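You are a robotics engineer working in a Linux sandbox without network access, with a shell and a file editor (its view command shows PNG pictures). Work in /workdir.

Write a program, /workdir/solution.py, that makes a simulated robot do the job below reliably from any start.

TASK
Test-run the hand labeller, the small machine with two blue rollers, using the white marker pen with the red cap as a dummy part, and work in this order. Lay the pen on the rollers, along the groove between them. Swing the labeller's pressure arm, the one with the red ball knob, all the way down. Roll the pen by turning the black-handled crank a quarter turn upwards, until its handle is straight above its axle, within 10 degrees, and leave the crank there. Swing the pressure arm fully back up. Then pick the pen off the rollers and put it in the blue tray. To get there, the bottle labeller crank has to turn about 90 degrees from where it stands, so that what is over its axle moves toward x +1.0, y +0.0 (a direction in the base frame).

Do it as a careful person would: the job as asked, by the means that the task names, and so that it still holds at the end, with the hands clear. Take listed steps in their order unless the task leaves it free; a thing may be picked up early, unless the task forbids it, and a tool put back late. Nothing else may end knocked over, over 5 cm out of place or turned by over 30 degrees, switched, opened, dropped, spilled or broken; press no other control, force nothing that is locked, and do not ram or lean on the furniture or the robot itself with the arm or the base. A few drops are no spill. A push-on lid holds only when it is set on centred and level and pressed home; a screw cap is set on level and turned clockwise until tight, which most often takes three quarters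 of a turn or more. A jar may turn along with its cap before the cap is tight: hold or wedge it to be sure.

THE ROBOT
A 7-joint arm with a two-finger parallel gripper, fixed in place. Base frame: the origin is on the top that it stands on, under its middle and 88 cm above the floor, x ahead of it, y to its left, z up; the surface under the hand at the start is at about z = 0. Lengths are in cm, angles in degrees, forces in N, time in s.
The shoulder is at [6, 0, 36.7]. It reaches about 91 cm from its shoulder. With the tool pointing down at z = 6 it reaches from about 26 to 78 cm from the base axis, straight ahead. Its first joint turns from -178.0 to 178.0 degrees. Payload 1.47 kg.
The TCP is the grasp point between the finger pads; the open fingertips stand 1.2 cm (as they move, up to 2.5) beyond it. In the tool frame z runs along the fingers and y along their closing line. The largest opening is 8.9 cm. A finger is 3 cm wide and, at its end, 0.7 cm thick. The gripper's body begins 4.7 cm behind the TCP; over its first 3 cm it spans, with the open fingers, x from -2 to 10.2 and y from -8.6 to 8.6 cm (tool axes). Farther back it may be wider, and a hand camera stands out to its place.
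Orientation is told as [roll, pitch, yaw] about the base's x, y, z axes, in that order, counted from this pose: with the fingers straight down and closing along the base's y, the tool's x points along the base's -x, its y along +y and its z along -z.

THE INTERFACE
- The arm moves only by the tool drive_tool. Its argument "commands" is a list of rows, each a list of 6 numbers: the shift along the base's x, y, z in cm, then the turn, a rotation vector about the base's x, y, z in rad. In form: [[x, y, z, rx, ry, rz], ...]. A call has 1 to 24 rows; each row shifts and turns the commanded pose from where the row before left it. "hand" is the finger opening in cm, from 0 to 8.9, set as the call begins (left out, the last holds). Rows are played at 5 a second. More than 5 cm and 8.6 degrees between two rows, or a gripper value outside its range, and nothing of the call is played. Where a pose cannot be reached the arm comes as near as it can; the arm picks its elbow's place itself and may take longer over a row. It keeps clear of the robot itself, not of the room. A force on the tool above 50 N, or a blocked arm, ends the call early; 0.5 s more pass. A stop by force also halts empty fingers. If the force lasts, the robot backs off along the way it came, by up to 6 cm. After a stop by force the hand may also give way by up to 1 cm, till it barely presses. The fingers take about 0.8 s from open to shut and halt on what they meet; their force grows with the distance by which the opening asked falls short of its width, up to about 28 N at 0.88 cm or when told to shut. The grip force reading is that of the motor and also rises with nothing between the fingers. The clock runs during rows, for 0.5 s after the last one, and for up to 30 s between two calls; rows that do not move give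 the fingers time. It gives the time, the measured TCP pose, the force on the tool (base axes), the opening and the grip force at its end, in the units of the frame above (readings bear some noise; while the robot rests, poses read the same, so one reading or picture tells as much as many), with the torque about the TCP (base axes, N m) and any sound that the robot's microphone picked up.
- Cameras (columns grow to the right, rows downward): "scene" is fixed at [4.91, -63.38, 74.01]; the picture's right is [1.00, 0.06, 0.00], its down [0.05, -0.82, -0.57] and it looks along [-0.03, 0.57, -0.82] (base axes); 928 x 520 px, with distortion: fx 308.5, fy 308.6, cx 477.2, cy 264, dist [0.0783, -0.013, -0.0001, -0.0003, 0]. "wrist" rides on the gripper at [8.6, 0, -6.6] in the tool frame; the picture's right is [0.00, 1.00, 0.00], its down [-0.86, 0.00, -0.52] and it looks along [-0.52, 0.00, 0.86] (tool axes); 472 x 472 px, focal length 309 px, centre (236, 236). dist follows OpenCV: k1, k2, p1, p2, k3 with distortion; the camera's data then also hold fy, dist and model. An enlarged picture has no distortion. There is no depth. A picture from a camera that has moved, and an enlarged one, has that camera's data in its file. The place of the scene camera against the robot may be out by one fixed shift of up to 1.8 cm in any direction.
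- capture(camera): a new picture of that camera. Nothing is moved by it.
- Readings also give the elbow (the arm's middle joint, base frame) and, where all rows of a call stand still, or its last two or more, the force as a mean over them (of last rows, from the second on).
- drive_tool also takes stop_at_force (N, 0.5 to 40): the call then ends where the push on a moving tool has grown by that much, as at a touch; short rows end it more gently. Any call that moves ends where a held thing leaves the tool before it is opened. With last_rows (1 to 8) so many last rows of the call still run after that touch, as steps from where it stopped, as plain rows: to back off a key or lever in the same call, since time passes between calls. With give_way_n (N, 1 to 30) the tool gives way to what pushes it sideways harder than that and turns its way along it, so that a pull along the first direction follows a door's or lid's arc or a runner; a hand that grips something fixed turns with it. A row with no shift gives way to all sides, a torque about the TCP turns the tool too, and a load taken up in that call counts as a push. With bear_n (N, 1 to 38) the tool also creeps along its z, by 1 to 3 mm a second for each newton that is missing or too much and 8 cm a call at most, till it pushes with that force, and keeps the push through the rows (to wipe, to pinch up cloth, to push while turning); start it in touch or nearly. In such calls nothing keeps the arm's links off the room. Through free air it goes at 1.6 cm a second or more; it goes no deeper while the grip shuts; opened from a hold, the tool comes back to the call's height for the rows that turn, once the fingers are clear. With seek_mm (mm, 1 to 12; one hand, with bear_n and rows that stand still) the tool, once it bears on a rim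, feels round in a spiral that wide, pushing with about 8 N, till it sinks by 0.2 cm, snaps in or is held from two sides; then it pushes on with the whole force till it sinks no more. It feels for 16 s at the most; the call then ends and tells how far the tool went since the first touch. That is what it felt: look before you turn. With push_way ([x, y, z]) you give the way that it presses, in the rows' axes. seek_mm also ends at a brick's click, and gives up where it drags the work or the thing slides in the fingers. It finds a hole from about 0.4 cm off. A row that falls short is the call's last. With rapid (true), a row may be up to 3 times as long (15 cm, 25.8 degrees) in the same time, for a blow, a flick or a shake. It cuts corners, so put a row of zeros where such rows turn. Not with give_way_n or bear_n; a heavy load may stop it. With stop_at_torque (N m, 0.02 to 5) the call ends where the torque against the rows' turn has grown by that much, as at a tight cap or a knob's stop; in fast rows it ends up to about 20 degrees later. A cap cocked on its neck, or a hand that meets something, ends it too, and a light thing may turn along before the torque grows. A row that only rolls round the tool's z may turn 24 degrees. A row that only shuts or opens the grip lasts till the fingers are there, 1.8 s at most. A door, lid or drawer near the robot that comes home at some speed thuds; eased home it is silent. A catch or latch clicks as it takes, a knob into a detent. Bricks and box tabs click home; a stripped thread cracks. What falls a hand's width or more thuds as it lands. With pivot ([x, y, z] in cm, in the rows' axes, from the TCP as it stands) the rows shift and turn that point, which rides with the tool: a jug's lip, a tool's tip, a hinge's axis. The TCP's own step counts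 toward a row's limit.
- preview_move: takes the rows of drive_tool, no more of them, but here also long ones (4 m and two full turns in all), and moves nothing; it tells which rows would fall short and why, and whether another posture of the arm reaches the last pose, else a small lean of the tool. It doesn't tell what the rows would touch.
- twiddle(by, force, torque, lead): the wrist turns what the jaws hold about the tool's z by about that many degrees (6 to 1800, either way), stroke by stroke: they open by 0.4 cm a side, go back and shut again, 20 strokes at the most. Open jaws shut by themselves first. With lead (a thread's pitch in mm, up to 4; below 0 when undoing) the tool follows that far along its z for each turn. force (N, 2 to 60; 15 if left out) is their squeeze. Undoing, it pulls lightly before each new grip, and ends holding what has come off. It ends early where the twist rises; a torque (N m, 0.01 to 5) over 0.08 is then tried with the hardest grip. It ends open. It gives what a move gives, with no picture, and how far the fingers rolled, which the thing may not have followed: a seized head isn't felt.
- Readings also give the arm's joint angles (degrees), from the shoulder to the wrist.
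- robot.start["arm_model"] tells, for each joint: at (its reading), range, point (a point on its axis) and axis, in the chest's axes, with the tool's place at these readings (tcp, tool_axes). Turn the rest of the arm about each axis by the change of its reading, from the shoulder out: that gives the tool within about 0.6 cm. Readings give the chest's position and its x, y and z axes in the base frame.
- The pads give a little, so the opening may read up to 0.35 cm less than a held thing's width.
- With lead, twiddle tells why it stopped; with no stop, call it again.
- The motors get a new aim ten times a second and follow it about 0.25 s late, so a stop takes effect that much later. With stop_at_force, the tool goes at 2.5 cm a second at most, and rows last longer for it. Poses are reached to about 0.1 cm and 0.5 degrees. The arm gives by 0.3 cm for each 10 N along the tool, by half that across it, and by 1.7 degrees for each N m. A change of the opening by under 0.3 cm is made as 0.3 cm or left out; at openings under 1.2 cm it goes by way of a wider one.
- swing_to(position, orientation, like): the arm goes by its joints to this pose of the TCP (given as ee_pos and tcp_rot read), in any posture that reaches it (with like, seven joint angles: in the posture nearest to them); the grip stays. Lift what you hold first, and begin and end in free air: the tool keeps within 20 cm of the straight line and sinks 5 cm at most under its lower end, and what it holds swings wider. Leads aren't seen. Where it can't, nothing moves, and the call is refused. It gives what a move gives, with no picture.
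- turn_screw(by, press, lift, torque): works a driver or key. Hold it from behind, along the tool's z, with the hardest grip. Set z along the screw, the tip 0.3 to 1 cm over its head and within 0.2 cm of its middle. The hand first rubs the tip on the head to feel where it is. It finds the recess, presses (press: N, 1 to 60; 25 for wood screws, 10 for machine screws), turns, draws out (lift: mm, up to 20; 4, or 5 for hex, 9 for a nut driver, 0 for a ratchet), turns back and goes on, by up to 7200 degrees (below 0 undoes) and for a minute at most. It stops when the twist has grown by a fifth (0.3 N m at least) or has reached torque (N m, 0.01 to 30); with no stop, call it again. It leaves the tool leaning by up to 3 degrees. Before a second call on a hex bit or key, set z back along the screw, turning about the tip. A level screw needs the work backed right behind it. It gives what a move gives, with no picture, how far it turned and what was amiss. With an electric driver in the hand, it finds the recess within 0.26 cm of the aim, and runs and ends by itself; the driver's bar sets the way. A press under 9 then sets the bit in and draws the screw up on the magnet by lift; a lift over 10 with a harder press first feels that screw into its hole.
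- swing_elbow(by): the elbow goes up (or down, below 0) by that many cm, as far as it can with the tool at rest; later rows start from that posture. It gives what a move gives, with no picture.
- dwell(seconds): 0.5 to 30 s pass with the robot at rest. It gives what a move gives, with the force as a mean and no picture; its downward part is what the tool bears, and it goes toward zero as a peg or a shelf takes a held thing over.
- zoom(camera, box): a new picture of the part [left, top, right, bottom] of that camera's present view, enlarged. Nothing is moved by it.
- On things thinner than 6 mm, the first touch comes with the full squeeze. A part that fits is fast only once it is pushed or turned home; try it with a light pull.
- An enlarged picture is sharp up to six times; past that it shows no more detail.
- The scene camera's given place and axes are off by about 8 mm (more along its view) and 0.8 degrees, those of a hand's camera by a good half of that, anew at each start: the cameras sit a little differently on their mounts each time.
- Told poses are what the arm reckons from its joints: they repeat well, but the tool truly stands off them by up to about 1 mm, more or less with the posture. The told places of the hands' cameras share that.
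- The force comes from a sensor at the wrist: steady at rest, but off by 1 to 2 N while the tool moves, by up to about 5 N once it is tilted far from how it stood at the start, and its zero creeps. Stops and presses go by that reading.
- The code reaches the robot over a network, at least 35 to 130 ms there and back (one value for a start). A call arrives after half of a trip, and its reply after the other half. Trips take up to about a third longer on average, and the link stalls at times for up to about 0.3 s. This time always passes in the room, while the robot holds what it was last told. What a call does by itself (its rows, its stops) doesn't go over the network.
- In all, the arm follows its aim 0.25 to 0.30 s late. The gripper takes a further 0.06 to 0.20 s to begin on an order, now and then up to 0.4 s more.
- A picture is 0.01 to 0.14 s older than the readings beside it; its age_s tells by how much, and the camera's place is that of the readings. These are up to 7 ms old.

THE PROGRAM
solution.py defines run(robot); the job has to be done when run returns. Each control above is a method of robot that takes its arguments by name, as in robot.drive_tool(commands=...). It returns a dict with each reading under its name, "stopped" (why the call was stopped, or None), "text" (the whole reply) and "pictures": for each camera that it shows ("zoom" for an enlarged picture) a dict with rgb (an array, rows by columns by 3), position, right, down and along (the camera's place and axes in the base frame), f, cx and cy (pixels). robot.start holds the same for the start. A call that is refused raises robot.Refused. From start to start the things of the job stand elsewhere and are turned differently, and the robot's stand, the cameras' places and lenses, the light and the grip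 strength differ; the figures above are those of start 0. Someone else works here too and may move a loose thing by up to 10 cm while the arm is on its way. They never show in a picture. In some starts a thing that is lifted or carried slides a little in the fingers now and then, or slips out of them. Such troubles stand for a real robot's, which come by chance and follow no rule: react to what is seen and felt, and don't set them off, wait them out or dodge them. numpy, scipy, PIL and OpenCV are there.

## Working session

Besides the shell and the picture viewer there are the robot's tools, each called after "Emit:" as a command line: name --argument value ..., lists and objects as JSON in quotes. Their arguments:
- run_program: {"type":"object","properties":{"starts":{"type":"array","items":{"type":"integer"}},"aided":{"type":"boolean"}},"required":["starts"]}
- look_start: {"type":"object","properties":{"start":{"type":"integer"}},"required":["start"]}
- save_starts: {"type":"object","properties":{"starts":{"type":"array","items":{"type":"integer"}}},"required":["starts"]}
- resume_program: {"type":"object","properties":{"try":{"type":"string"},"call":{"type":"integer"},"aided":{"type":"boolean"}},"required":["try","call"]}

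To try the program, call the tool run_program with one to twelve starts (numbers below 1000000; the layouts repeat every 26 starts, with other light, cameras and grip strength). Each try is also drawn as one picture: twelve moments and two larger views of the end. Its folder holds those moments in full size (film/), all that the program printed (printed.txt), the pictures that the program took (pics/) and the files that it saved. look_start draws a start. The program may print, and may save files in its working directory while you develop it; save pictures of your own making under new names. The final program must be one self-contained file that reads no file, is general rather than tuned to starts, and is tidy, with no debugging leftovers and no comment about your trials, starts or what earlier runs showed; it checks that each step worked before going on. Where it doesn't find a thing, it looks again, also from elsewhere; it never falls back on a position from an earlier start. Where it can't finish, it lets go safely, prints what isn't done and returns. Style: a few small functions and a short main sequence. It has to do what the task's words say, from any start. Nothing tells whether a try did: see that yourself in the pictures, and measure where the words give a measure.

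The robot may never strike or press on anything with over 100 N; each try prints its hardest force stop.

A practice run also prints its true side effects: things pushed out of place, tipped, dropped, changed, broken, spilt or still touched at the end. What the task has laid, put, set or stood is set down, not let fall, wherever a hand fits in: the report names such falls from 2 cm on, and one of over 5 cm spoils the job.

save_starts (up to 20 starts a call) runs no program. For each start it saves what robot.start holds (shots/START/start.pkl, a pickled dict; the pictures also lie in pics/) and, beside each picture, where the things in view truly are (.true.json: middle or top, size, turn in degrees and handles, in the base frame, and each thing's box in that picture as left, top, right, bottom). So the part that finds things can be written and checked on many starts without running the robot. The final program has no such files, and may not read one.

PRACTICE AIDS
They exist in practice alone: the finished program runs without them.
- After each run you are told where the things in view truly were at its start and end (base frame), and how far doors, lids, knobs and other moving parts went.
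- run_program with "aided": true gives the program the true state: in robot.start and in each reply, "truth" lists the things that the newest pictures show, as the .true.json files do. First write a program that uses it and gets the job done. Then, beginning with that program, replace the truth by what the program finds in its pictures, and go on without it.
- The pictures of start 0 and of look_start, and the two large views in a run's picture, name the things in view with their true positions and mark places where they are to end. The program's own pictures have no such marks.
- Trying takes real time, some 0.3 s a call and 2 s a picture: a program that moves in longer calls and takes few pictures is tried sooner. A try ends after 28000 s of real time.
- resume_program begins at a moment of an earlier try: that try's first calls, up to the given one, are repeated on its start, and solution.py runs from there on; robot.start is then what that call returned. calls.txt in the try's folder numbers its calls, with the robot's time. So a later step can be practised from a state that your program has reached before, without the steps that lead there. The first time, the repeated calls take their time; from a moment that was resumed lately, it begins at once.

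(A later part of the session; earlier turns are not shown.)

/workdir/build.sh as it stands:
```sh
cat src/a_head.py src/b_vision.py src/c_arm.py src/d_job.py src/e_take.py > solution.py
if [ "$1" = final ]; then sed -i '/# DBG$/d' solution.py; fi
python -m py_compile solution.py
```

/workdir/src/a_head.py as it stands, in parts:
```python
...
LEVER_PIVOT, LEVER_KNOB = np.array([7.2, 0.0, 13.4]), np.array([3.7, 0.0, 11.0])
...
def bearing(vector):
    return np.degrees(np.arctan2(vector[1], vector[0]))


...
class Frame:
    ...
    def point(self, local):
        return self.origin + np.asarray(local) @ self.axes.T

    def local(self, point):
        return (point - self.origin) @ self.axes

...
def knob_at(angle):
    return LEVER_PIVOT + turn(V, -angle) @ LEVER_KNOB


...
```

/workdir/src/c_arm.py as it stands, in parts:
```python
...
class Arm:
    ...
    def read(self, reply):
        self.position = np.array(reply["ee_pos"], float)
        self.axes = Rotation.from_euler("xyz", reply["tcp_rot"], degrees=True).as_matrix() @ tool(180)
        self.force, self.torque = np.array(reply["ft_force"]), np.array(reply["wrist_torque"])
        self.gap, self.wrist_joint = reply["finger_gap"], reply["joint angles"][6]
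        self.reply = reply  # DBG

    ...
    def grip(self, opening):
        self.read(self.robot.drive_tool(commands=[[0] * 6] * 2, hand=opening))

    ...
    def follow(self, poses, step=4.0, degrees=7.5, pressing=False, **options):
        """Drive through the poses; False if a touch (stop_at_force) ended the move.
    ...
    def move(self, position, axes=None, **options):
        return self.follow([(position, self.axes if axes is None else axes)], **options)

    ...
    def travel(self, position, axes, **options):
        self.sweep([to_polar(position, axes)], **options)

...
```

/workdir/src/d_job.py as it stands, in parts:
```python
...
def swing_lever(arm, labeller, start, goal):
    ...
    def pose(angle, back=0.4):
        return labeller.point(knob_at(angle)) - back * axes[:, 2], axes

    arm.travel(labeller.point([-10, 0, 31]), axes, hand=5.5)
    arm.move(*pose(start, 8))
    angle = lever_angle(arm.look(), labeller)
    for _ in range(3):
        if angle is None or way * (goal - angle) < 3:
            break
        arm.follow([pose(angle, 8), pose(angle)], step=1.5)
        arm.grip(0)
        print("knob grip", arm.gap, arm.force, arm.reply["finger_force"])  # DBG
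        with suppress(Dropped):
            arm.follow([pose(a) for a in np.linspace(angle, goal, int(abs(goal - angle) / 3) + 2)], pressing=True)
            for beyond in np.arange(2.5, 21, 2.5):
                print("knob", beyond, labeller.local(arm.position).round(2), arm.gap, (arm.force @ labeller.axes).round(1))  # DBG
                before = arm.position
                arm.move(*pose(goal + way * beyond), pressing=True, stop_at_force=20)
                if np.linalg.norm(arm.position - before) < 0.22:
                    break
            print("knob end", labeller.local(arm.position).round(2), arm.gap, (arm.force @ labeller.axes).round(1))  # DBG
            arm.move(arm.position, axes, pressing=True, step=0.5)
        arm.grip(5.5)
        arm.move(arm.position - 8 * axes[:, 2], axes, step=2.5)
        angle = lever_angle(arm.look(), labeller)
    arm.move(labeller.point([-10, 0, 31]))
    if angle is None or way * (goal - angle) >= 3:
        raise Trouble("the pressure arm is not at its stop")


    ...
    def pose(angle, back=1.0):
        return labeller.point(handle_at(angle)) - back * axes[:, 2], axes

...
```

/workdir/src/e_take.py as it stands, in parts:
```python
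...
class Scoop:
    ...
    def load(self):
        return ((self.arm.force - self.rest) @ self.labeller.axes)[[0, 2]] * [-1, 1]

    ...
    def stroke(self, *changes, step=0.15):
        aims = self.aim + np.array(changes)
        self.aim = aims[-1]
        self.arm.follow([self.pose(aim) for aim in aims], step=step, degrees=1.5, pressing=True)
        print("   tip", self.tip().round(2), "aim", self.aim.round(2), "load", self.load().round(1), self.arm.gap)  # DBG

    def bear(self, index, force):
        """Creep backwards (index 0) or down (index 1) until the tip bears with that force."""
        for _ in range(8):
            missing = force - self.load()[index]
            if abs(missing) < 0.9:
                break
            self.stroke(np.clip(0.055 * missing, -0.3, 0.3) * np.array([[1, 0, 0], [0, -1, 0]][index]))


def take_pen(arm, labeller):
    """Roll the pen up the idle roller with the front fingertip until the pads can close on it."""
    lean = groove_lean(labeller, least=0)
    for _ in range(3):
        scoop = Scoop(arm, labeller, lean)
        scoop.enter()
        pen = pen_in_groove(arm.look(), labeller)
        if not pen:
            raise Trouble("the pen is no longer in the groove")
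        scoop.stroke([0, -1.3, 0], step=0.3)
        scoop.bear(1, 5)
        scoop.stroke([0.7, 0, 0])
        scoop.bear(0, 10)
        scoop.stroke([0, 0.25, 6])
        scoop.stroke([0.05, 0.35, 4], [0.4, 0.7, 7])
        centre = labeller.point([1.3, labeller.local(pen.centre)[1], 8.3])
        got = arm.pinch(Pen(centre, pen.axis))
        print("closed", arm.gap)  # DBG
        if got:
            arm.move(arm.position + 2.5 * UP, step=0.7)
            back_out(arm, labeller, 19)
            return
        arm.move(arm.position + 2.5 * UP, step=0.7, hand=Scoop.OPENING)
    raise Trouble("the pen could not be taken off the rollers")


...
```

Emit:
run_program --starts '[1]'

```text
start 1: the program ran to its end; ended at 177 s after 106 calls; force stops 0; side effects: none; picture: runs/040_start1/film.png
truly, at the start (base frame, cm): marker pen middle [34.3, -43.0, 0.9], turned 123.0 degrees; bottle labeller rollers top [57.0, -40.0, 6.7], turned -90.0 degrees; bottle labeller pressure arm middle [64.2, -40.0, 20.6], turned to -0.0 degrees (shut 0.0, open 85.0); bottle labeller crank middle [54.0, -43.8, 6.0], turned to 90.0 degrees (shut 0.0, open 360.0); catch tray middle [17.9, -77.8, 2.5], turned 162.0 degrees; bottle cap middle [28.0, -30.0, 9.3], turned -61.0 degrees; pill bottle middle [20.0, -39.0, 4.9], turned -40.0 degrees; vial crimper lever middle [52.8, -17.4, 30.0], turned to -0.0 degrees (shut 0.0, open 70.0); bottle cap middle [20.0, -21.0, 9.3], turned 155.0 degrees; pill bottle middle [28.0, -30.0, 4.9], turned -61.0 degrees; pill bottle middle [20.0, -21.0, 4.9], turned 155.0 degrees
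truly, at the end (base frame, cm): marker pen middle [17.2, -83.8, 1.2], turned -4.0 degrees; bottle labeller rollers top [57.0, -40.0, 6.7], turned -90.0 degrees; bottle labeller pressure arm middle [64.2, -40.0, 20.6], turned to -0.0 degrees (shut 0.0, open 85.0); bottle labeller crank middle [54.9, -43.8, 6.9], turned to 180.4 degrees (shut 0.0, open 360.0); catch tray middle [17.9, -77.8, 2.5], turned 162.0 degrees; record pad middle [22.5, -99.0, 0.5], turned -87.0 degrees; sample dish middle [38.0, -93.0, 0.7], turned -90.0 degrees; rubber stamp middle [27.0, -112.0, 3.9], turned -90.0 degrees; pill bottle middle [20.0, -39.0, 4.9], turned -40.0 degrees; blister card middle [39.0, -109.0, 0.3], turned -89.0 degrees
truly, parts that move: bottle labeller pressure arm turns from 0 (shut) to 85 (open) degrees: -0 at the start, -0 to 85 on the way, -0 at the end; bottle labeller crank turns from 0 (shut) to 360 (open) degrees: 90 at the start, 90 to 180.4 on the way, 180.4 at the end; vial crimper lever turns from 0 (shut) to 70 (open) degrees: -0 at the start, -0 to -0 on the way, -0 at the end; bottle labeller idle roller turns from 0 (shut) to 360 (open) degrees: 0 at the start, -278.5 to 0 on the way, -278.4 at the end; vial crimper ram slides from 0 (shut) to 45 (open) mm: -0 at the start, -0 to -0 on the way, -0 at the end; syrup filler stroke dial turns from 0 (shut) to 180 (open) degrees: 90 at the start, 90 to 90 on the way, 90 at the end; thickness gauge data key slides from 0 (shut) to 3 (open) mm: -0 at the start, -0 to -0 on the way, -0 at the end; thickness gauge plunger slides from 0 (shut) to 50 (open) mm: 49.9 at the start, 49.9 to 49.9 on the way, 49.9 at the end
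nob 2.5 [-3.120e+00  1.000e-02  1.969e+01] 2.56 [ 1.3  3.4 17.1]
knob 5.0 [-3.400e+00  1.000e-02  1.921e+01] 2.56 [ 1.1  2.8 16.9]
knob 7.5 [-3.660e+00  1.000e-02  1.867e+01] 2.56 [-1.8  3.9 17.8]
knob 10.0 [-3.84  0.04 18.2 ] 2.56 [-4.   4.8 18.7]
knob end [-3.84  0.04 18.1 ] 2.56 [-2.   5.1 23.2]
lever 84.5 0.71
crank [-2. -1.  0.  1.] 0.46
crank grip 2.56 [0.1 0.  0.3]
crank lag 90.0 5.036275757167247 2.64 [-2.4 -0.2 -0.6]
crank lag 95.03627575716725 -0.11076812768395734 2.64 [-2.9 -0.1 -1.1]
crank [89. 90. 91.] 0.46
lever 84.5 0.7
knob grip 2.56 [ 0.  -0.5 -0.2] 22.7
knob 2.5 [10.26  0.08 25.19] 2.56 [-14.4   4.3   6.5]
knob 5.0 [10.76  0.07 25.03] 2.56 [-14.2   4.    6.7]
knob 7.5 [11.14  0.08 24.9 ] 2.56 [-16.7   5.5   7. ]
knob 10.0 [11.48  0.08 24.77] 2.52 [-20.9   6.9   9.2]
knob 12.5 [11.94  0.07 24.56] 2.52 [-20.7   7.2   9.1]
knob 15.0 [12.57  0.07 24.12] 2.92 [-11.4   3.4   4.2]
knob 17.5 [13.25  0.07 23.54] 2.83 [-4.4  0.6  0.3]
   stop: stopped in row 2: the held thing left the tool; the commanded pose is now the measured one [ 70.84 -40.06  23.13] [ 2.3 -1.3 -1.9]
lever -0.5 0.79
tray scores [0.49]
tray scores [0.83, 0.64]
tray scores [1.0]
tray [ 18.  -77.9   0. ] 160
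fit pen [ 56.92 -39.92   6.51] [0.003 1.    0.031] 0.82
   tip [-1.15  7.28] aim [-1.2  7.   2. ] load [0.6 3.8] 2.96
   tip [-1.05  7.27] aim [-1.2   6.93  2.  ] load [0.2 4.2] 2.96
   tip [-0.69  7.22] aim [-0.5   6.93  2.  ] load [5.  4.2] 3.08
   tip [-0.62  7.1 ] aim [-0.23  6.93  2.  ] load [11.   5.9] 3.16
   tip [-0.63  7.11] aim [-0.28  6.93  2.  ] load [7.3 4.5] 3.16
   tip [-0.59  7.07] aim [-0.13  6.93  2.  ] load [11.7  4.6] 3.2
   tip [-0.55  7.08] aim [-0.23  6.93  2.  ] load [15.   5.6] 3.16
   tip [-0.54  7.16] aim [-0.5   6.93  2.  ] load [0.8 3.1] 3.04
   tip [-0.27  6.98] aim [-0.2   6.93  2.  ] load [5.1 2. ] 3.0
   tip [-0.11  6.92] aim [0.07 6.93 2.  ] load [9.4 2.2] 2.96
   tip [0.09 7.23] aim [0.07 7.18 8.  ] load [-0.1 -0.3] 2.96
   tip [0.45 7.96] aim [ 0.47  7.88 15.  ] load [-0.1  0. ] 2.96
closed 1.6
tray plan -90 20 1.5 0
tray scores [0.79]
tray seen [array([-0.2, -0.2,  0. ])]
fit pen [ 16.68 -78.08  16.99] [ 0.99   0.144 -0.012] 0.7
in hand [-0.21  0.04  2.87] [-1.    -0.005 -0.017]
tray plan -100 24 0 1.5
   stop: stopped in row 10: the force on the tool changed by as much as was asked; the commanded pose now lies on the row's line, as far along as the tool got [ 17.28 -78.2    3.82] [0.3 0.7 0.1]
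tray touch [-0.03 -0.04  0.01] [0.3 0.7 0.1]
```

View /workdir/runs/040_start1/film.png

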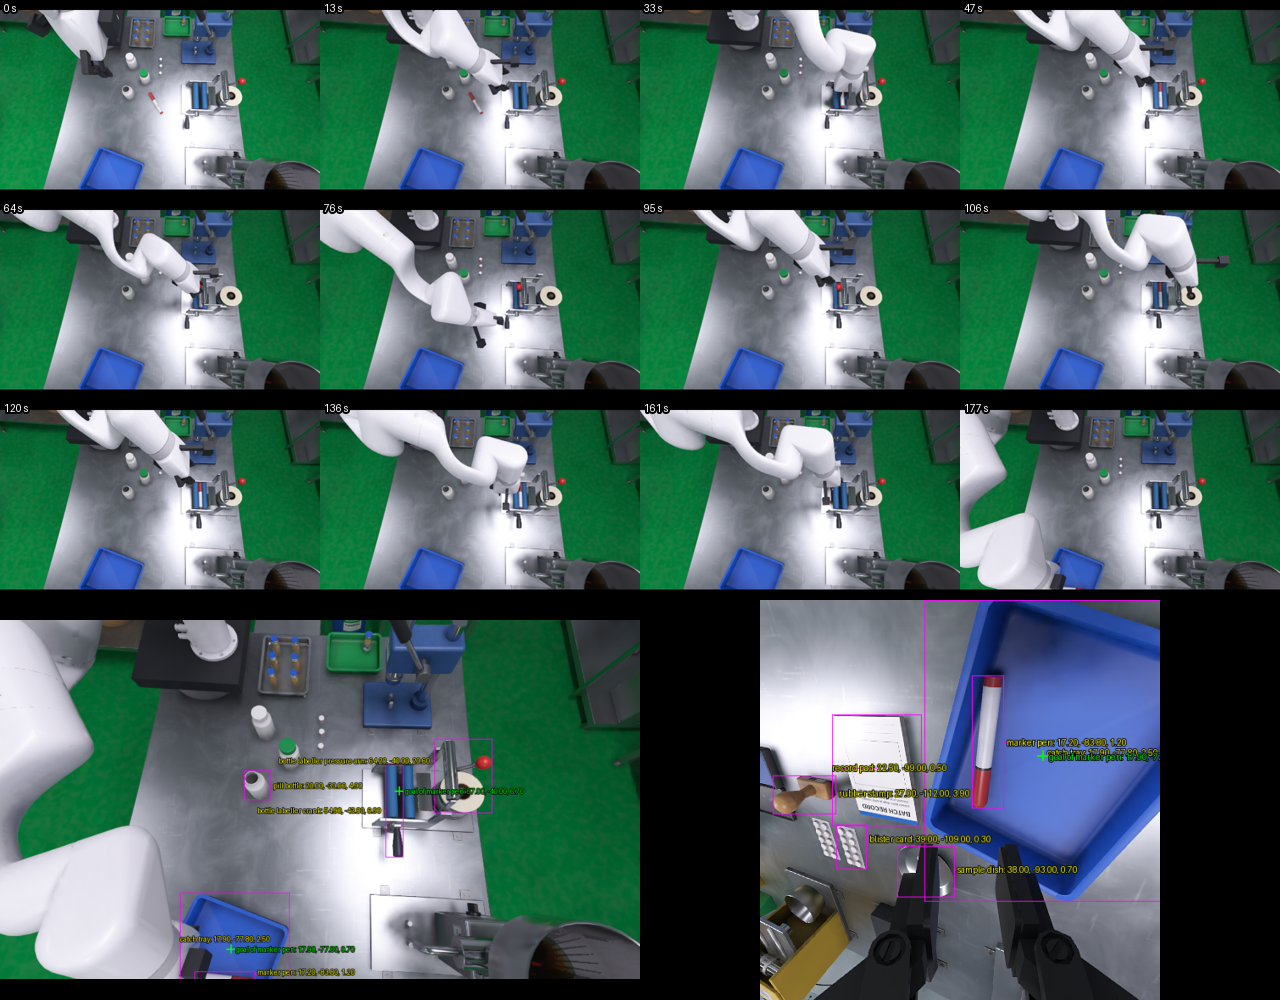

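```bash
cd /workdir && cat runs/040_start1/printed.txt | cut -c1-200; tail -25 runs/040_start1/calls.txt | cut -c1-220; ls runs/040_start1/pics | tail
```

```text
labeller scores [1.41]
view [-60.1, 19.9, 16.1, 106.6, 7.4, 43.9, 129.6] [14.59, -12.1, 62.5]
fit labeller [ 57.31 -39.72   0.  ] 0.05 [ 0.03 -0.01  0.01 -0.42  0.41  0.05  0.02  0.02] 1.0
view [-64.4, 17.5, 25.5, 112.4, -12.7, 33.1, 60.0] [13.78, -10.99, 63.19]
fit labeller [ 57.   -40.08   0.  ] -0.17 [-0.    0.   -0.33 -0.66  0.25  0.03 -0.04  0.13] 0.84
view [-119.8, 36.3, 71.0, 127.3, -0.8, 16.5, -59.3] [0.99, -18.69, 59.3]
fit labeller [ 57.03 -40.05   0.  ] -0.25 [-0.01  0.02 -0.3  -0.59  0.22  0.09 -0.1   0.19] 0.83
pen scores [(1.5, 0.87)]
pen scores [(1.5, 0.87)]
fit pen [ 34.33 -43.15   0.92] [-0.551  0.834 -0.031] 0.88
plan False 0 0
fit pen [ 34.17 -43.12   0.62] [-0.546  0.837  0.035] 0.73
plan False 0 0
fit pen [ 34.12 -43.13   0.66] [-0.545  0.838  0.008] 0.73
plan False 0 0
grasp [0.05 0.06 0.03] 1.68 [0.2 0.1 0.5]
fit pen [ 56.96 -40.21   9.83] [ 0.01   1.    -0.004] 0.83
in hand [-0.36  0.09  2.27] [-0.984 -0.009 -0.176]
held [-0.07 -0.16  9.83] [ 0.005  1.    -0.004]
   stop: stopped in row 10: the force on the tool changed by as much as was asked; the commanded pose now lies on the row's line, as far along as the tool got [ 57.03 -40.01   9.87] [-0.2  0.6  1.5]
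touch [ 0.03 -0.    7.57] 7.17 [-0.2  0.6  1.5] [-0.04  0.08 -0.01]
fit pen [ 56.95 -40.01   6.5 ] [0.009 0.999 0.042] 0.9
lever -0.5 0.75
knob grip 2.56 [0.8 0.2 0.5] 22.6
knob 2.5 [-3.120e+00  1.000e-02  1.969e+01] 2.56 [ 1.3  3.4 17.1]
knob 5.0 [-3.400e+00  1.000e-02  1.921e+01] 2.56 [ 1.1  2.8 16.9]
knob 7.5 [-3.660e+00  1.000e-02  1.867e+01] 2.56 [-1.8  3.9 17.8]
knob 10.0 [-3.84  0.04 18.2 ] 2.56 [-4.   4.8 18.7]
knob end [-3.84  0.04 18.1 ] 2.56 [-2.   5.1 23.2]
lever 84.5 0.71
crank [-2. -1.  0.  1.] 0.46
crank grip 2.56 [0.1 0.  0.3]
crank lag 90.0 5.036275757167247 2.64 [-2.4 -0.2 -0.6]
crank lag 95.03627575716725 -0.11076812768395734 2.64 [-2.9 -0.1 -1.1]
crank [89. 90. 91.] 0.46
lever 84.5 0.7
knob grip 2.56 [ 0.  -0.5 -0.2] 22.7
knob 2.5 [10.26  0.08 25.19] 2.56 [-14.4   4.3   6.5]
knob 5.0 [10.76  0.07 25.03] 2.56 [-14.2   4.    6.7]
knob 7.5 [11.14  0.08 24.9 ] 2.56 [-16.7   5.5   7. ]
knob 10.0 [11.48  0.08 24.77] 2.52 [-20.9   6.9   9.2]
knob 12.5 [11.94  0.07 24.56] 2.52 [-20.7   7.2   9.1]
knob 15.0 [12.57  0.07 24.12] 2.92 [-11.4   3.4   4.2]
knob 17.5 [13.25  0.07 23.54] 2.83 [-4.4  0.6  0.3]
   stop: stopped in row 2: the held thing left the tool; the commanded pose is now the measured one [ 70.84 -40.06  23.13] [ 2.3 -1.3 -1.9]
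lever -0.5 0.79
tray scores [0.49]
tray scores [0.83, 0.64]
tray scores [1.0]
tray [ 18.  -77.9   0. ] 160
fit pen [ 56.92 -39.92   6.51] [0.003 1.    0.031] 0.82
   tip [-1.15  7.28] aim [-1.2  7.   2. ] load [0.6 3.8] 2.96
   tip [-1.05  7.27] aim [-1.2   6.93  2.  ] load [0.2 4.2] 2.96
   tip [-0.69  7.22] aim [-0.5   6.93  2.  ] load [5.  4.2] 3.08
   tip [-0.62  7.1 ] aim [-0.23  6.93  2.  ] load [11.   5.9] 3.16
   tip [-0.63  7.11] aim [-0.28  6.93  2.  ] load [7.3 4.5] 3.16
   tip [-0.59  7.07] aim [-0.13  6.93  2.  ] load [11.7  4.6] 3.2
   tip [-0.55  7.08] aim [-0.23  6.93  2.  ] load [15.   5.6] 3.16
   tip [-0.54  7.16] aim [-0.5   6.93  2.  ] load [0.8 3.1] 3.04
   tip [-0.27  6.98] aim [-0.2   6.93  2.  ] load [5.1 2. ] 3.0
   tip [-0.11  6.92] aim [0.07 6.93 2.  ] load [9.4 2.2] 2.96
   tip [0.09 7.23] aim [0.07 7.18 8.  ] load [-0.1 -0.3] 2.96
   tip [0.45 7.96] aim [ 0.47  7.88 15.  ] load [-0.1  0. ] 2.96
closed 1.6
tray plan -90 20 1.5 0
tray scores [0.79]
tray seen [array([-0.2, -0.2,  0. ])]
fit pen [ 16.68 -78.08  16.99] [ 0.99   0.144 -0.012] 0.7
in hand [-0.21  0.04  2.87] [-1.    -0.005 -0.017]
tray plan -100 24 0 1.5
   stop: stopped in row 10: the force on the tool changed by as much as was asked; the commanded pose now lies on the row's line, as far along as the tool got [ 17.28 -78.2    3.82] [0.3 0.7 0.1]
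tray touch [-0.03 -0.04  0.01] [0.3 0.7 0.1]
82 139.0 s drive_tool
83 139.1 s capture
84 141.0 s drive_tool
85 142.0 s drive_tool
86 143.8 s drive_tool
87 145.1 s drive_tool
88 146.1 s drive_tool
89 147.2 s drive_tool
90 148.2 s drive_tool
91 149.5 s drive_tool
92 150.9 s drive_tool
93 152.1 s drive_tool
94 154.0 s drive_tool
95 156.0 s drive_tool
96 157.5 s drive_tool
97 159.1 s drive_tool
98 161.3 s drive_tool
99 166.3 s drive_tool
100 166.4 s capture
101 166.7 s capture
102 168.6 s drive_tool
103 170.2 s drive_tool
104 172.8 s drive_tool
105 174.2 s drive_tool
106 176.6 s drive_tool
093_scene.json
093_scene.png
097_wrist.json
097_wrist.png
104_wrist.json
104_wrist.png
124_wrist.json
124_wrist.png
125_wrist.json
125_wrist.png
```

```bash
cd /workdir && python - <<'E'
import re
p='src/d_job.py'; s=open(p).read()
old=s[s.index("        with suppress(Dropped):\n            arm.follow([pose(a)"):s.index("        arm.grip(5.5)\n")]
new='''        with suppress(Dropped):
            arm.follow([pose(a) for a in np.linspace(angle, goal, int(abs(goal - angle) / 3) + 2)], pressing=True)
            for beyond in np.arange(2.5, 21, 2.5):
                print("knob", beyond, round(reached(), 1), arm.gap, (arm.force @ labeller.axes).round(1))  # DBG
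                if way * (reached() - goal) > 1 or np.linalg.norm(arm.force) > 42:
                    break
                arm.move(*pose(goal + way * beyond), pressing=True)
            print("knob end", round(reached(), 1), arm.gap, (arm.force @ labeller.axes).round(1))  # DBG
            arm.move(arm.position, axes, pressing=True, step=0.5)
'''
s=s.replace(old,new)
s=s.replace('''        return labeller.point(knob_at(angle)) - back * axes[:, 2], axes

    arm.travel(labeller.point([-10, 0, 31]), axes, hand=5.5)''','''        return labeller.point(knob_at(angle)) - back * axes[:, 2], axes

    def reached():
        spoke = labeller.local(arm.position + 0.4 * arm.axes[:, 2]) - LEVER_PIVOT
        return bearing(spoke[[0, 2]]) - bearing(LEVER_KNOB[[0, 2]])

    arm.travel(labeller.point([-10, 0, 31]), axes, hand=5.5)''')
open(p,'w').write(s)
p='src/e_take.py'; s=open(p).read()
old=s[s.index("        for _ in range(8):\n            missing"):s.index("\n\ndef take_pen")]
new='''        for _ in range(8):
            missing = force - self.load()[index]
            if missing < 1.2:
                break
            self.stroke(min(0.045 * missing, 0.25) * np.array([[1, 0, 0], [0, -1, 0]][index]))
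'''
s=s.replace(old,new)
open(p,'w').write(s)
E
sh build.sh
```

```text
(no output)
```

Emit:
run_program --starts '[8,24,2,19]'

```text
start 8: the program ran to its end; ended at 103 s after 78 calls; force stops 0; side effects: none; picture: runs/041_start8/film.png
truly, at the start (base frame, cm): marker pen middle [62.4, 14.0, 0.9], turned -48.0 degrees; bottle labeller rollers top [82.7, 2.1, 6.7], turned -135.0 degrees; bottle labeller pressure arm middle [87.8, -3.0, 20.6], turned to -0.0 degrees (shut 0.0, open 85.0); bottle labeller crank middle [77.9, 1.6, 6.0], turned to 90.0 degrees (shut 0.0, open 360.0); catch tray middle [32.0, 16.1, 2.5], turned -68.0 degrees; pill bottle middle [57.3, 29.0, 4.9], turned -85.0 degrees
truly, at the end (base frame, cm): marker pen middle [82.7, 1.9, 6.8], turned 45.0 degrees; bottle labeller rollers top [82.7, 2.1, 6.7], turned -135.0 degrees; bottle labeller pressure arm middle [87.8, -3.0, 20.6], turned to -0.0 degrees (shut 0.0, open 85.0); bottle labeller crank middle [77.9, 1.6, 6.0], turned to 88.7 degrees (shut 0.0, open 360.0); catch tray middle [32.0, 16.1, 2.5], turned -68.0 degrees; bottle labeller idle roller middle [84.2, 0.7, 6.0], turned to -4.8 degrees (shut 0.0, open 360.0); label roll middle [93.0, -8.1, 5.0], turned 99.0 degrees; syrup filler stroke dial middle [73.2, -26.5, 9.0], turned to 90.0 degrees (shut 0.0, open 180.0); vial crimper lever middle [95.7, 21.1, 30.0], turned to -0.0 degrees (shut 0.0, open 70.0); bottle cap middle [69.3, 29.7, 9.3], turned -106.0 degrees; vial crimper ram middle [101.5, 24.4, 16.6], slid to -0.0 (shut 0.0, open 4.5); pill bottle middle [69.3, 29.7, 4.9], turned -106.0 degrees; desiccant canister middle [81.4, 30.5, 1.0], turned 153.0 degrees; syrup filler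 lever middle [60.1, -35.9, 26.6], turned to -0.0 degrees (shut 0.0, open 60.0); pill bottle middle [57.3, 29.0, 4.9], turned -85.0 degrees; desiccant canister middle [84.4, 33.7, 1.0], turned -152.0 degrees
truly, parts that move: bottle labeller pressure arm turns from 0 (shut) to 85 (open) degrees: -0 at the start, -0 to -0 on the way, -0 at the end; bottle labeller crank turns from 0 (shut) to 360 (open) degrees: 90 at the start, 88.7 to 90 on the way, 88.7 at the end; bottle labeller idle roller turns from 0 (shut) to 360 (open) degrees: 0 at the start, -14.2 to 0.2 on the way, -4.8 at the end; vial crimper lever turns from 0 (shut) to 70 (open) degrees: -0 at the start, -0 to -0 on the way, -0 at the end; vial crimper ram slides from 0 (shut) to 45 (open) mm: -0 at the start, -0 to -0 on the way, -0 at the end; syrup filler stroke dial turns from 0 (shut) to 180 (open) degrees: 90 at the start, 90 to 90 on the way, 90 at the end; syrup filler lever turns from 0 (shut) to 60 (open) degrees: -0 at the start, -0 to -0 on the way, -0 at the end
[0.711 0.7   0.07 ] 0.62
fit pen [82.24  1.46  7.11] [-0.706 -0.696 -0.135] 0.37
pen scores [(1.05, 0.87), (1.5, 7.9)]
pen scores [(1.04, 0.87), (1.5, 7.8999999999999995)]
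fit pen [82.67  1.88  7.18] [0.718 0.695 0.031] 0.63
plan True -4 0
fit pen [82.68  1.81  7.11] [0.708 0.702 0.074] 0.71
plan True -8 0
fit pen [82.65  1.92  7.12] [0.708 0.703 0.069] 0.63
plan True -4 0
   stop: stopped in row 7: the force on the tool changed by as much as was asked; the commanded pose now lies on the row's line, as far along as the tool got [81.87  1.45 10.37] [ 0.5 -0.5  1.6]
pen scores [(1.5, 7.8999999999999995)]
pen scores [(1.11, 0.87), (1.5, 7.9)]
fit pen [82.69  1.89  7.53] [0.699 0.711 0.073] 0.93
plan True -8 0
fit pen [82.65  1.8   7.21] [0.704 0.706 0.077] 0.71
plan True -8 0
fit pen [82.65  1.92  7.13] [0.709 0.702 0.066] 0.63
plan True -4 0
   stop: stopped in row 7: the force on the tool changed by as much as was asked; the commanded pose now lies on the row's line, as far along as the tool got [81.8   1.6  10.39] [ 0.8 -0.9  1.9]
pen scores [(1.5, 7.9)]
pen scores [(1.03, 0.8699999999999999), (1.5, 7.8999999999999995)]
fit pen [82.73  1.88  7.38] [0.707 0.707 0.033] 0.94
plan True -8 0
fit pen [82.63  1.84  7.18] [0.707 0.704 0.071] 0.68
plan True -8 0
fit pen [82.65  1.91  7.14] [0.709 0.702 0.067] 0.63
plan True -4 0
   stop: stopped in row 7: the force on the tool changed by as much as was asked; the commanded pose now lies on the row's line, as far along as the tool got [81.91  1.42 10.36] [ 0.  -0.8  1.4]
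pen scores [(1.5, 7.9)]
pen scores [(1.18, 0.87), (1.5, 7.9)]
fit pen [82.68  2.01  7.63] [0.706 0.706 0.061] 0.62
plan True -4 0
fit pen [82.63  1.8   7.19] [0.707 0.702 0.086] 0.69
plan True -8 0
fit pen [82.63  1.92  7.14] [0.708 0.703 0.068] 0.63
plan True -4 0
   stop: stopped in row 7: the force on the tool changed by as much as was asked; the commanded pose now lies on the row's line, as far along as the tool got [81.87  1.42 10.37] [ 1.  -1.   1.4]
pen scores [(1.5, 7.9)]
pen scores [(1.04, 0.87), (1.5, 7.9)]
fit pen [82.69  1.98  7.54] [0.712 0.701 0.043] 0.63
plan True -4 0
fit pen [82.65  1.8   7.22] [0.713 0.698 0.073] 0.68
plan True -8 0
fit pen [82.68  1.93  7.02] [0.707 0.705 0.051] 0.64
plan True -4 0
   stop: stopped in row 7: the force on the tool changed by as much as was asked; the commanded pose now lies on the row's line, as far along as the tool got [81.85  1.29 10.35] [ 0.3 -0.9  1.3]
Not done: the pen could not be picked up

start 24: the program ran to its end; ended at 170 s after 96 calls; force stops 0; side effects: none; picture: runs/041_start24/film.png
truly, at the start (base frame, cm): marker pen middle [40.1, 56.5, 0.9], turned -172.0 degrees; bottle labeller rollers top [57.0, 60.0, 6.7], turned -90.0 degrees; bottle labeller pressure arm middle [64.2, 60.0, 20.6], turned to -0.0 degrees (shut 0.0, open 85.0); bottle labeller crank middle [54.0, 56.2, 6.0], turned to 90.0 degrees (shut 0.0, open 360.0); catch tray middle [4.7, 34.7, 2.5], turned 47.0 degrees; syrup filler lever middle [67.9, 17.1, 26.6], turned to -0.0 degrees (shut 0.0, open 60.0); thickness gauge plunger middle [56.3, 1.0, 24.4], slid to 4.99 (shut 0.0, open 5.0); thickness gauge data key middle [54.2, 1.0, 15.3], slid to -0.0 (shut 0.0, open 0.3)
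truly, at the end (base frame, cm): marker pen middle [4.9, 34.2, 1.2], turned -124.0 degrees; bottle labeller rollers top [57.0, 60.0, 6.7], turned -90.0 degrees; bottle labeller pressure arm middle [64.2, 60.0, 20.6], turned to -0.0 degrees (shut 0.0, open 85.0); bottle labeller crank middle [54.9, 56.2, 6.9], turned to 180.8 degrees (shut 0.0, open 360.0); catch tray middle [4.7, 34.7, 2.5], turned 47.0 degrees; pill bottle middle [20.0, 61.0, 4.9], turned -40.0 degrees; record pad middle [22.5, 1.0, 0.5], turned -87.0 degrees
truly, parts that move: bottle labeller pressure arm turns from 0 (shut) to 85 (open) degrees: -0 at the start, -0 to 85 on the way, -0 at the end; bottle labeller crank turns from 0 (shut) to 360 (open) degrees: 90 at the start, 90 to 180.8 on the way, 180.8 at the end; syrup filler lever turns from 0 (shut) to 60 (open) degrees: -0 at the start, -0 to -0 on the way, -0 at the end; thickness gauge plunger slides from 0 (shut) to 50 (open) mm: 49.9 at the start, 49.9 to 49.9 on the way, 49.9 at the end; thickness gauge data key slides from 0 (shut) to 3 (open) mm: -0 at the start, -0 to -0 on the way, -0 at the end; bottle labeller idle roller turns from 0 (shut) to 360 (open) degrees: 0 at the start, -202.3 to 0.7 on the way, -202.1 at the end; syrup filler stroke dial turns from 0 (shut) to 180 (open) degrees: 90 at the start, 90 to 90 on the way, 90 at the end; vial crimper lever turns from 0 (shut) to 70 (open) degrees: -0 at the start, -0 to -0 on the way, -0 at the end
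0 0
fit pen [40.1  56.34  1.08] [-0.988 -0.15   0.031] 0.97
plan False 0 0
fit pen [40.14 56.31  0.87] [-0.989 -0.145  0.011] 0.81
plan False 0 0
grasp [ 0.02  0.02 -0.04] 1.67 [0.2 0.1 0. ]
fit pen [56.84 59.82 10.09] [-0.    -0.999  0.05 ] 0.89
in hand [-0.28 -0.09  2.26] [-0.858 -0.005 -0.514]
held [-0.16 -0.04 10.09] [-0.009 -0.999  0.05 ]
   stop: stopped in row 8: the force on the tool changed by as much as was asked; the commanded pose now lies on the row's line, as far along as the tool got [56.96 58.96 10.  ] [-0.1  0.5  0.3]
touch [-0.03  0.02  7.92] 7.11 [-0.1  0.5  0.3] [-0.03  0.02  0.02]
fit pen [56.91 60.23  6.91] [-0.006  0.997 -0.075] 0.47
fit pen [56.92 59.96  6.96] [ 0.01  -0.999  0.049] 0.75
lever -0.5 0.69
knob grip 2.55 [1.6 0.3 0.1] 27.9
knob 2.5 79.3 2.55 [ 2.  -3.3 11.6]
knob 5.0 81.9 2.55 [ 0.8 -4.  11.9]
knob 7.5 84.7 2.55 [-0.5 -4.2 12.3]
knob 10.0 86.8 2.55 [-0.3 -4.7 12.7]
knob end 86.8 2.55 [-0.3 -4.7 12.7]
lever 85.0 0.63
crank [-2. -1.  0.  1.] 0.52
crank grip 2.55 [0.1 0.1 0. ]
crank lag 90.0 4.405145177035927 2.6 [-2.5  0.7 -0.9]
crank lag 94.40514517703593 0.5528185017640008 2.6 [-2.7  0.3 -0.8]
crank [89. 90. 91.] 0.45
lever 85.0 0.61
knob grip 2.55 [-0.5  3.7  0.3] 28.2
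knob 2.5 2.9 2.53 [-10.8  -2.3   4.6]
knob 5.0 0.4 2.53 [-10.6  -2.8   4.5]
knob 7.5 -1.9 2.53 [-11.5  -2.2   5.3]
knob end -1.9 2.53 [-11.5  -2.2   5.3]
lever -0.5 0.7
tray scores [0.69]
tray scores [0.94]
tray scores [1.0]
tray [ 4.7 34.6  0. ] 50
fit pen [56.9  60.19  6.71] [-0.001  0.998 -0.061] 0.47
fit pen [56.89 59.9   6.83] [ 0.003 -1.     0.025] 0.77
   tip [-1.18  7.21] aim [-1.2  7.   2. ] load [0.4 3.1] 2.97
   tip [-1.15  7.2 ] aim [-1.2   6.91  2.  ] load [0.8 3.6] 2.97
   tip [-1.16  7.19] aim [-1.2   6.85  2.  ] load [0.3 4.1] 2.97
   tip [-0.69  7.11] aim [-0.5   6.85  2.  ] load [3.3 4.1] 3.04
   tip [-0.61  7.05] aim [-0.25  6.85  2.  ] load [10.2  5.3] 3.12
   tip [-0.58  7.16] aim [-0.25  7.1   8.  ] load [3.5 1.5] 2.99
   tip [0.13 7.73] aim [ 0.15  7.8  15.  ] load [0.2 0. ] 2.97
closed 1.65
tray plan -40 0 0 0
tray scores [0.65]
tray seen [array([-0.1,  1.2,  0. ])]
fit pen [ 4.81 34.57 17.16] [-0.549 -0.828  0.114] 0.87
in hand [-0.94 -0.11  2.6 ] [-0.807  0.073 -0.585]
tray plan -40 0 0 0
   stop: stopped in row 6: the force on the tool changed by as much as was asked; the commanded pose now lies on the row's line, as far along as the tool got [ 4.29 33.82  4.35] [-0.2  0.   0.6]
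tray touch [-0.01 -0.06  0.52] [-0.2  0.   0.6]

start 2: the program ran to its end; ended at 225 s after 141 calls; force stops 0; side effects: labeller arm is still touched; picture: runs/041_start2/film.png
truly, at the start (base frame, cm): marker pen middle [46.1, 43.9, 0.9], turned -25.0 degrees; bottle labeller rollers top [40.0, 57.0, 6.7], turned 0.0 degrees; bottle labeller pressure arm middle [40.0, 64.2, 20.6], turned to -0.0 degrees (shut 0.0, open 85.0); bottle labeller crank middle [43.8, 54.0, 6.0], turned to 90.0 degrees (shut 0.0, open 360.0); catch tray middle [85.0, -3.4, 2.5], turned -22.0 degrees; vial crimper lever middle [17.4, 52.8, 30.0], turned to -0.0 degrees (shut 0.0, open 70.0); vial crimper ram middle [11.0, 54.5, 16.6], slid to -0.0 (shut 0.0, open 4.5); bottle cap middle [21.0, 20.0, 9.3], turned -115.0 degrees; bottle cap middle [30.0, 28.0, 9.3], turned 29.0 degrees; uncrimped vial middle [4.8, 27.3, 3.2], turned -69.0 degrees; desiccant canister middle [16.5, 35.8, 1.0], turned -17.0 degrees; desiccant canister middle [20.9, 36.1, 1.0], turned -72.0 degrees; uncrimped vial middle [-0.9, 27.3, 3.2], turned -138.0 degrees; pill bottle middle [21.0, 20.0, 4.9], turned -115.0 degrees; uncrimped vial middle [4.6, 20.7, 3.2], turned -76.0 degrees; pill bottle middle [30.0, 28.0, 4.9], turned 29.0 degrees
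truly, at the end (base frame, cm): marker pen middle [40.4, 57.0, 6.6], turned -180.0 degrees; bottle labeller rollers top [40.0, 57.0, 6.7], turned 0.0 degrees; bottle labeller pressure arm middle [40.0, 64.2, 20.6], turned to -0.0 degrees (shut 0.0, open 85.0); bottle labeller crank middle [43.8, 54.9, 6.9], turned to 182.1 degrees (shut 0.0, open 360.0); catch tray middle [85.0, -3.4, 2.5], turned -22.0 degrees; bottle labeller idle roller middle [40.0, 59.1, 6.0], turned to -154.9 degrees (shut 0.0, open 360.0); label roll middle [40.0, 71.5, 5.0], turned -126.0 degrees; vial crimper lever middle [17.4, 52.8, 30.0], turned to -0.0 degrees (shut 0.0, open 70.0); desiccant canister middle [25.4, 36.0, 1.0], turned 106.0 degrees; vial crimper ram middle [11.0, 54.5, 16.6], slid to -0.0 (shut 0.0, open 4.5); syrup filler stroke dial middle [66.9, 70.5, 9.0], turned to 90.0 degrees (shut 0.0, open 180.0); desiccant canister middle [20.9, 36.1, 1.0], turned -72.0 degrees; bottle cap middle [30.0, 28.0, 9.3], turned 29.0 degrees; pill bottle middle [30.0, 28.0, 4.9], turned 29.0 degrees; pill bottle middle [39.0, 20.0, 4.9], turned 50.0 degrees; bottle cap middle [21.0, 20.0, 9.3], turned -115.0 degrees
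truly, parts that move: bottle labeller pressure arm turns from 0 (shut) to 85 (open) degrees: -0 at the start, -0 to 85 on the way, -0 at the end; bottle labeller crank turns from 0 (shut) to 360 (open) degrees: 90 at the start, 90 to 182.1 on the way, 182.1 at the end; vial crimper lever turns from 0 (shut) to 70 (open) degrees: -0 at the start, -0 to -0 on the way, -0 at the end; vial crimper ram slides from 0 (shut) to 45 (open) mm: -0 at the start, -0 to -0 on the way, -0 at the end; bottle labeller idle roller turns from 0 (shut) to 360 (open) degrees: 0 at the start, -218.2 to 1.2 on the way, -154.9 at the end; syrup filler stroke dial turns from 0 (shut) to 180 (open) degrees: 90 at the start, 90 to 90 on the way, 90 at the end; syrup filler lever turns from 0 (shut) to 60 (open) degrees: -0 at the start, -0 to -0 on the way, -0 at the end
-0.12  0.07  9.98] [-0.002  1.    -0.004]
   stop: stopped in row 9: the force on the tool changed by as much as was asked; the commanded pose now lies on the row's line, as far along as the tool got [40.28 57.04  9.88] [ 0.2 -0.5  1.2]
touch [-0.06 -0.06  7.81] 7.18 [ 0.2 -0.5  1.2] [-0.03  0.06 -0.01]
fit pen [40.14 56.92  6.69] [-1.     0.002  0.027] 0.93
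lever 0.0 0.75
knob grip 2.56 [ 0.8  0.5 -0.1] 27.7
knob 2.5 79.4 2.56 [-0.8  0.7 14.7]
knob 5.0 81.8 2.56 [-1.4  1.1 14.9]
knob 7.5 84.6 2.56 [-4.   1.6 15.5]
knob 10.0 86.0 2.56 [-6.5  2.9 19.7]
knob 12.5 86.3 2.56 [-5.3  3.1 24.5]
knob end 86.3 2.56 [-5.3  3.1 24.5]
lever 85.5 0.69
crank [-4. -3. -2. -1.] 0.54
crank grip 2.56 [ 0.  -0.3 -0.1]
crank lag 90.0 4.2209199762173615 2.59 [-3.2  0.4 -0.8]
crank lag 94.22091997621736 -0.6412804151750549 2.59 [-2.6 -0.9 -1.1]
crank [89. 90. 91.] 0.4
lever 85.5 0.74
knob grip 2.56 [2.  0.7 0. ] 27.9
knob 2.5 1.9 2.56 [-12.3   1.5   3.9]
knob 5.0 -0.5 2.56 [-13.    1.5   4.1]
knob 7.5 -1.4 2.52 [-23.2   4.9   7.4]
knob end -1.4 2.52 [-23.2   4.9   7.4]
lever 0.0 0.79
tray scores [0.5]
tray scores [0.62, 0.78]
tray scores [1.0]
tray [85.1 -3.2  0. ] 160
fit pen [40.07 56.99  6.64] [-0.999  0.003  0.036] 0.89
   tip [-1.04  7.38] aim [-1.2  7.   2. ] load [0.7 5.5] 2.95
   tip [-0.63  7.32] aim [-0.5  7.   2. ] load [3.5 5.7] 3.02
   tip [-0.62  7.29] aim [-0.25  7.    2.  ] load [8.6 8.4] 3.13
   tip [-0.61  7.27] aim [-0.19  7.    2.  ] load [8.8 8.2] 3.17
   tip [-0.63  7.28] aim [-0.19  7.25  8.  ] load [6.5 3. ] 3.1
   tip [-0.12  8.09] aim [ 0.21  7.95 15.  ] load [4.9 4. ] 3.02
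closed 0.0
fit pen [40.18 56.97  6.68] [-1.     0.003  0.029] 0.89
   tip [-0.93  7.36] aim [-1.2  7.   2. ] load [-0.8  4.3] 2.99
   tip [-0.6  7.3] aim [-0.5  7.   2. ] load [3.9 4.5] 3.1
   tip [-0.59  7.27] aim [-0.25  7.    2.  ] load [9.6 6.8] 3.17
   tip [-0.54  7.32] aim [-0.25  7.25  8.  ] load [5.7 2.5] 3.1
   tip [-0.05  8.16] aim [ 0.15  7.95 15.  ] load [4.8 4.3] 3.1
closed 0.0
fit pen [40.3  56.99  6.68] [-1.     0.002  0.028] 0.89
   tip [-1.01  7.39] aim [-1.2  7.   2. ] load [0.2 4.4] 2.99
   tip [-0.63  7.26] aim [-0.5  7.   2. ] load [3.  3.3] 3.1
   tip [-0.61  7.23] aim [-0.25  7.    2.  ] load [7.4 4.8] 3.17
   tip [-0.63  7.25] aim [-0.13  7.    2.  ] load [13.   7.2] 3.2
   tip [-0.55  7.34] aim [-0.13  7.25  8.  ] load [7.3 3.3] 3.13
   tip [0.05 8.26] aim [ 0.27  7.95 15.  ] load [5.3 4.9] 3.1
closed 0.0
Not done: the pen could not be taken off the rollers

start 19: the program ran to its end; ended at 124 s after 87 calls; force stops 0; side effects: none; picture: runs/041_start19/film.png
truly, at the start (base frame, cm): marker pen middle [55.8, -4.1, 0.9], turned 111.0 degrees; bottle labeller rollers top [68.6, 12.0, 6.7], turned -45.0 degrees; bottle labeller pressure arm middle [73.7, 17.1, 20.6], turned to -0.0 degrees (shut 0.0, open 85.0); bottle labeller crank middle [69.1, 7.3, 6.0], turned to 90.0 degrees (shut 0.0, open 360.0); catch tray middle [45.5, -48.4, 2.5], turned -104.0 degrees; pill bottle middle [41.7, -13.4, 4.9], turned 5.0 degrees; bottle cap middle [41.0, -1.4, 9.3], turned -16.0 degrees; bottle cap middle [29.0, -0.7, 9.3], turned -160.0 degrees
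truly, at the end (base frame, cm): marker pen middle [68.6, 12.0, 6.7], turned 135.0 degrees; bottle labeller rollers top [68.6, 12.0, 6.7], turned -45.0 degrees; bottle labeller pressure arm middle [72.5, 15.9, 20.4], turned to 13.6 degrees (shut 0.0, open 85.0); bottle labeller crank middle [69.1, 7.3, 6.0], turned to 90.0 degrees (shut 0.0, open 360.0); catch tray middle [45.5, -48.4, 2.5], turned -104.0 degrees; vial crimper lever middle [49.6, 25.0, 30.0], turned to -0.0 degrees (shut 0.0, open 70.0); bottle labeller idle roller middle [70.1, 13.5, 6.0], turned to -25.5 degrees (shut 0.0, open 360.0); bottle cap middle [41.0, -1.4, 9.3], turned -16.0 degrees; vial crimper ram middle [46.3, 30.8, 16.6], slid to -0.0 (shut 0.0, open 4.5); pill bottle middle [41.0, -1.4, 4.9], turned -16.0 degrees; label roll middle [78.8, 22.3, 5.0], turned -171.0 degrees; desiccant canister middle [40.3, 10.8, 1.0], turned -117.0 degrees; pill bottle middle [40.4, -14.2, 4.9], turned 6.0 degrees; bottle cap middle [29.0, -0.7, 9.3], turned -160.0 degrees; desiccant canister middle [37.0, 13.7, 1.0], turned -62.0 degrees; syrup filler stroke dial middle [97.2, 2.6, 9.0], turned to 90.0 degrees (shut 0.0, open 180.0)
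truly, parts that move: bottle labeller pressure arm turns from 0 (shut) to 85 (open) degrees: -0 at the start, -0 to 13.6 on the way, 13.6 at the end; bottle labeller crank turns from 0 (shut) to 360 (open) degrees: 90 at the start, 90 to 90 on the way, 90 at the end; bottle labeller idle roller turns from 0 (shut) to 360 (open) degrees: 0 at the start, -25.5 to 0 on the way, -25.5 at the end; vial crimper lever turns from 0 (shut) to 70 (open) degrees: -0 at the start, -0 to -0 on the way, -0 at the end; vial crimper ram slides from 0 (shut) to 45 (open) mm: -0 at the start, -0 to -0 on the way, -0 at the end; syrup filler stroke dial turns from 0 (shut) to 180 (open) degrees: 90 at the start, 90 to 90 on the way, 90 at the end; syrup filler lever turns from 0 (shut) to 60 (open) degrees: -0 at the start, -0 to -0 on the way, -0 at the end
 on the tool changed by as much as was asked; the commanded pose now lies on the row's line, as far along as the tool got [ 48.61 -10.65   5.91] [0.1 0.  0.2]
pen scores [(1.5, 0.87)]
pen scores [(1.5, 0.87)]
fit pen [ 48.85 -10.98   0.85] [-0.503  0.864  0.024] 0.99
plan False 0 0
fit pen [ 48.84 -11.04   0.95] [-0.498  0.867  0.024] 1.0
plan False 0 0
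fit pen [ 48.85 -11.02   0.94] [-0.497  0.868 -0.005] 0.92
plan False 0 0
   stop: stopped in row 2: the force on the tool changed by as much as was asked; the commanded pose now lies on the row's line, as far along as the tool got [ 48.63 -10.64   5.85] [-0.3  0.1 -0.2]
pen scores [(1.5, 0.87)]
pen scores [(1.5, 0.87)]
fit pen [ 48.82 -11.03   0.88] [-0.501  0.866  0.013] 0.99
plan False 0 0
fit pen [ 48.84 -11.01   0.85] [-0.494  0.869  0.03 ] 1.0
plan False 0 0
fit pen [ 48.88 -11.02   0.95] [-0.496  0.869 -0.003] 0.97
plan False 0 0
   stop: stopped in row 2: the force on the tool changed by as much as was asked; the commanded pose now lies on the row's line, as far along as the tool got [ 48.58 -10.62   5.8 ] [ 0.4 -0.2  0.1]
pen scores [(1.5, 0.87)]
pen scores [(1.5, 0.87)]
fit pen [ 48.81 -11.03   0.87] [-0.501  0.865  0.02 ] 1.0
plan False 0 0
fit pen [ 48.85 -11.03   0.85] [-0.496  0.868  0.035] 1.0
plan False 0 0
fit pen [ 48.82 -11.01   0.9 ] [-0.495  0.869 -0.005] 0.96
plan False 0 0
grasp [0.02 0.   0.06] 1.67 [0.1 0.  0.2]
fit pen [68.55 12.07 10.1 ] [-0.702  0.712 -0.004] 0.9
in hand [-0.4  -0.03  2.02] [-0.985 -0.002 -0.17 ]
held [-0.03 -0.02 10.1 ] [ 0.005  1.    -0.004]
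   stop: stopped in row 9: the force on the tool changed by as much as was asked; the commanded pose now lies on the row's line, as far along as the tool got [68.54 12.05  9.87] [0.5 0.7 0.7]
touch [0.08 0.02 7.81] 7.17 [0.5 0.7 0.7] [-0.02  0.   -0.02]
fit pen [68.58 12.06  6.82] [-0.708  0.706  0.021] 0.93
lever -0.5 0.82
knob grip 2.56 [2.2 1.2 1.8] 23.7
   stop: stopped in row 11: the held thing left the tool; the commanded pose is now the measured one [72.14 15.55 25.28] [ 1.  -0.1  1.3]
lever 5.5 0.87
knob grip 2.56 [-0.6 -0.5  1.6] 24.2
   stop: stopped in row 11: the held thing left the tool; the commanded pose is now the measured one [71.46 14.93 25.04] [ 0.7 -0.7  1.1]
lever 9.5 0.87
knob grip 2.56 [0.9 0.5 1. ] 23.5
   stop: stopped in row 11: the held thing left the tool; the commanded pose is now the measured one [71.06 14.57 24.77] [ 0.8 -0.1  1.2]
lever 14.0 0.83
Not done: the pressure arm is not at its stop
```

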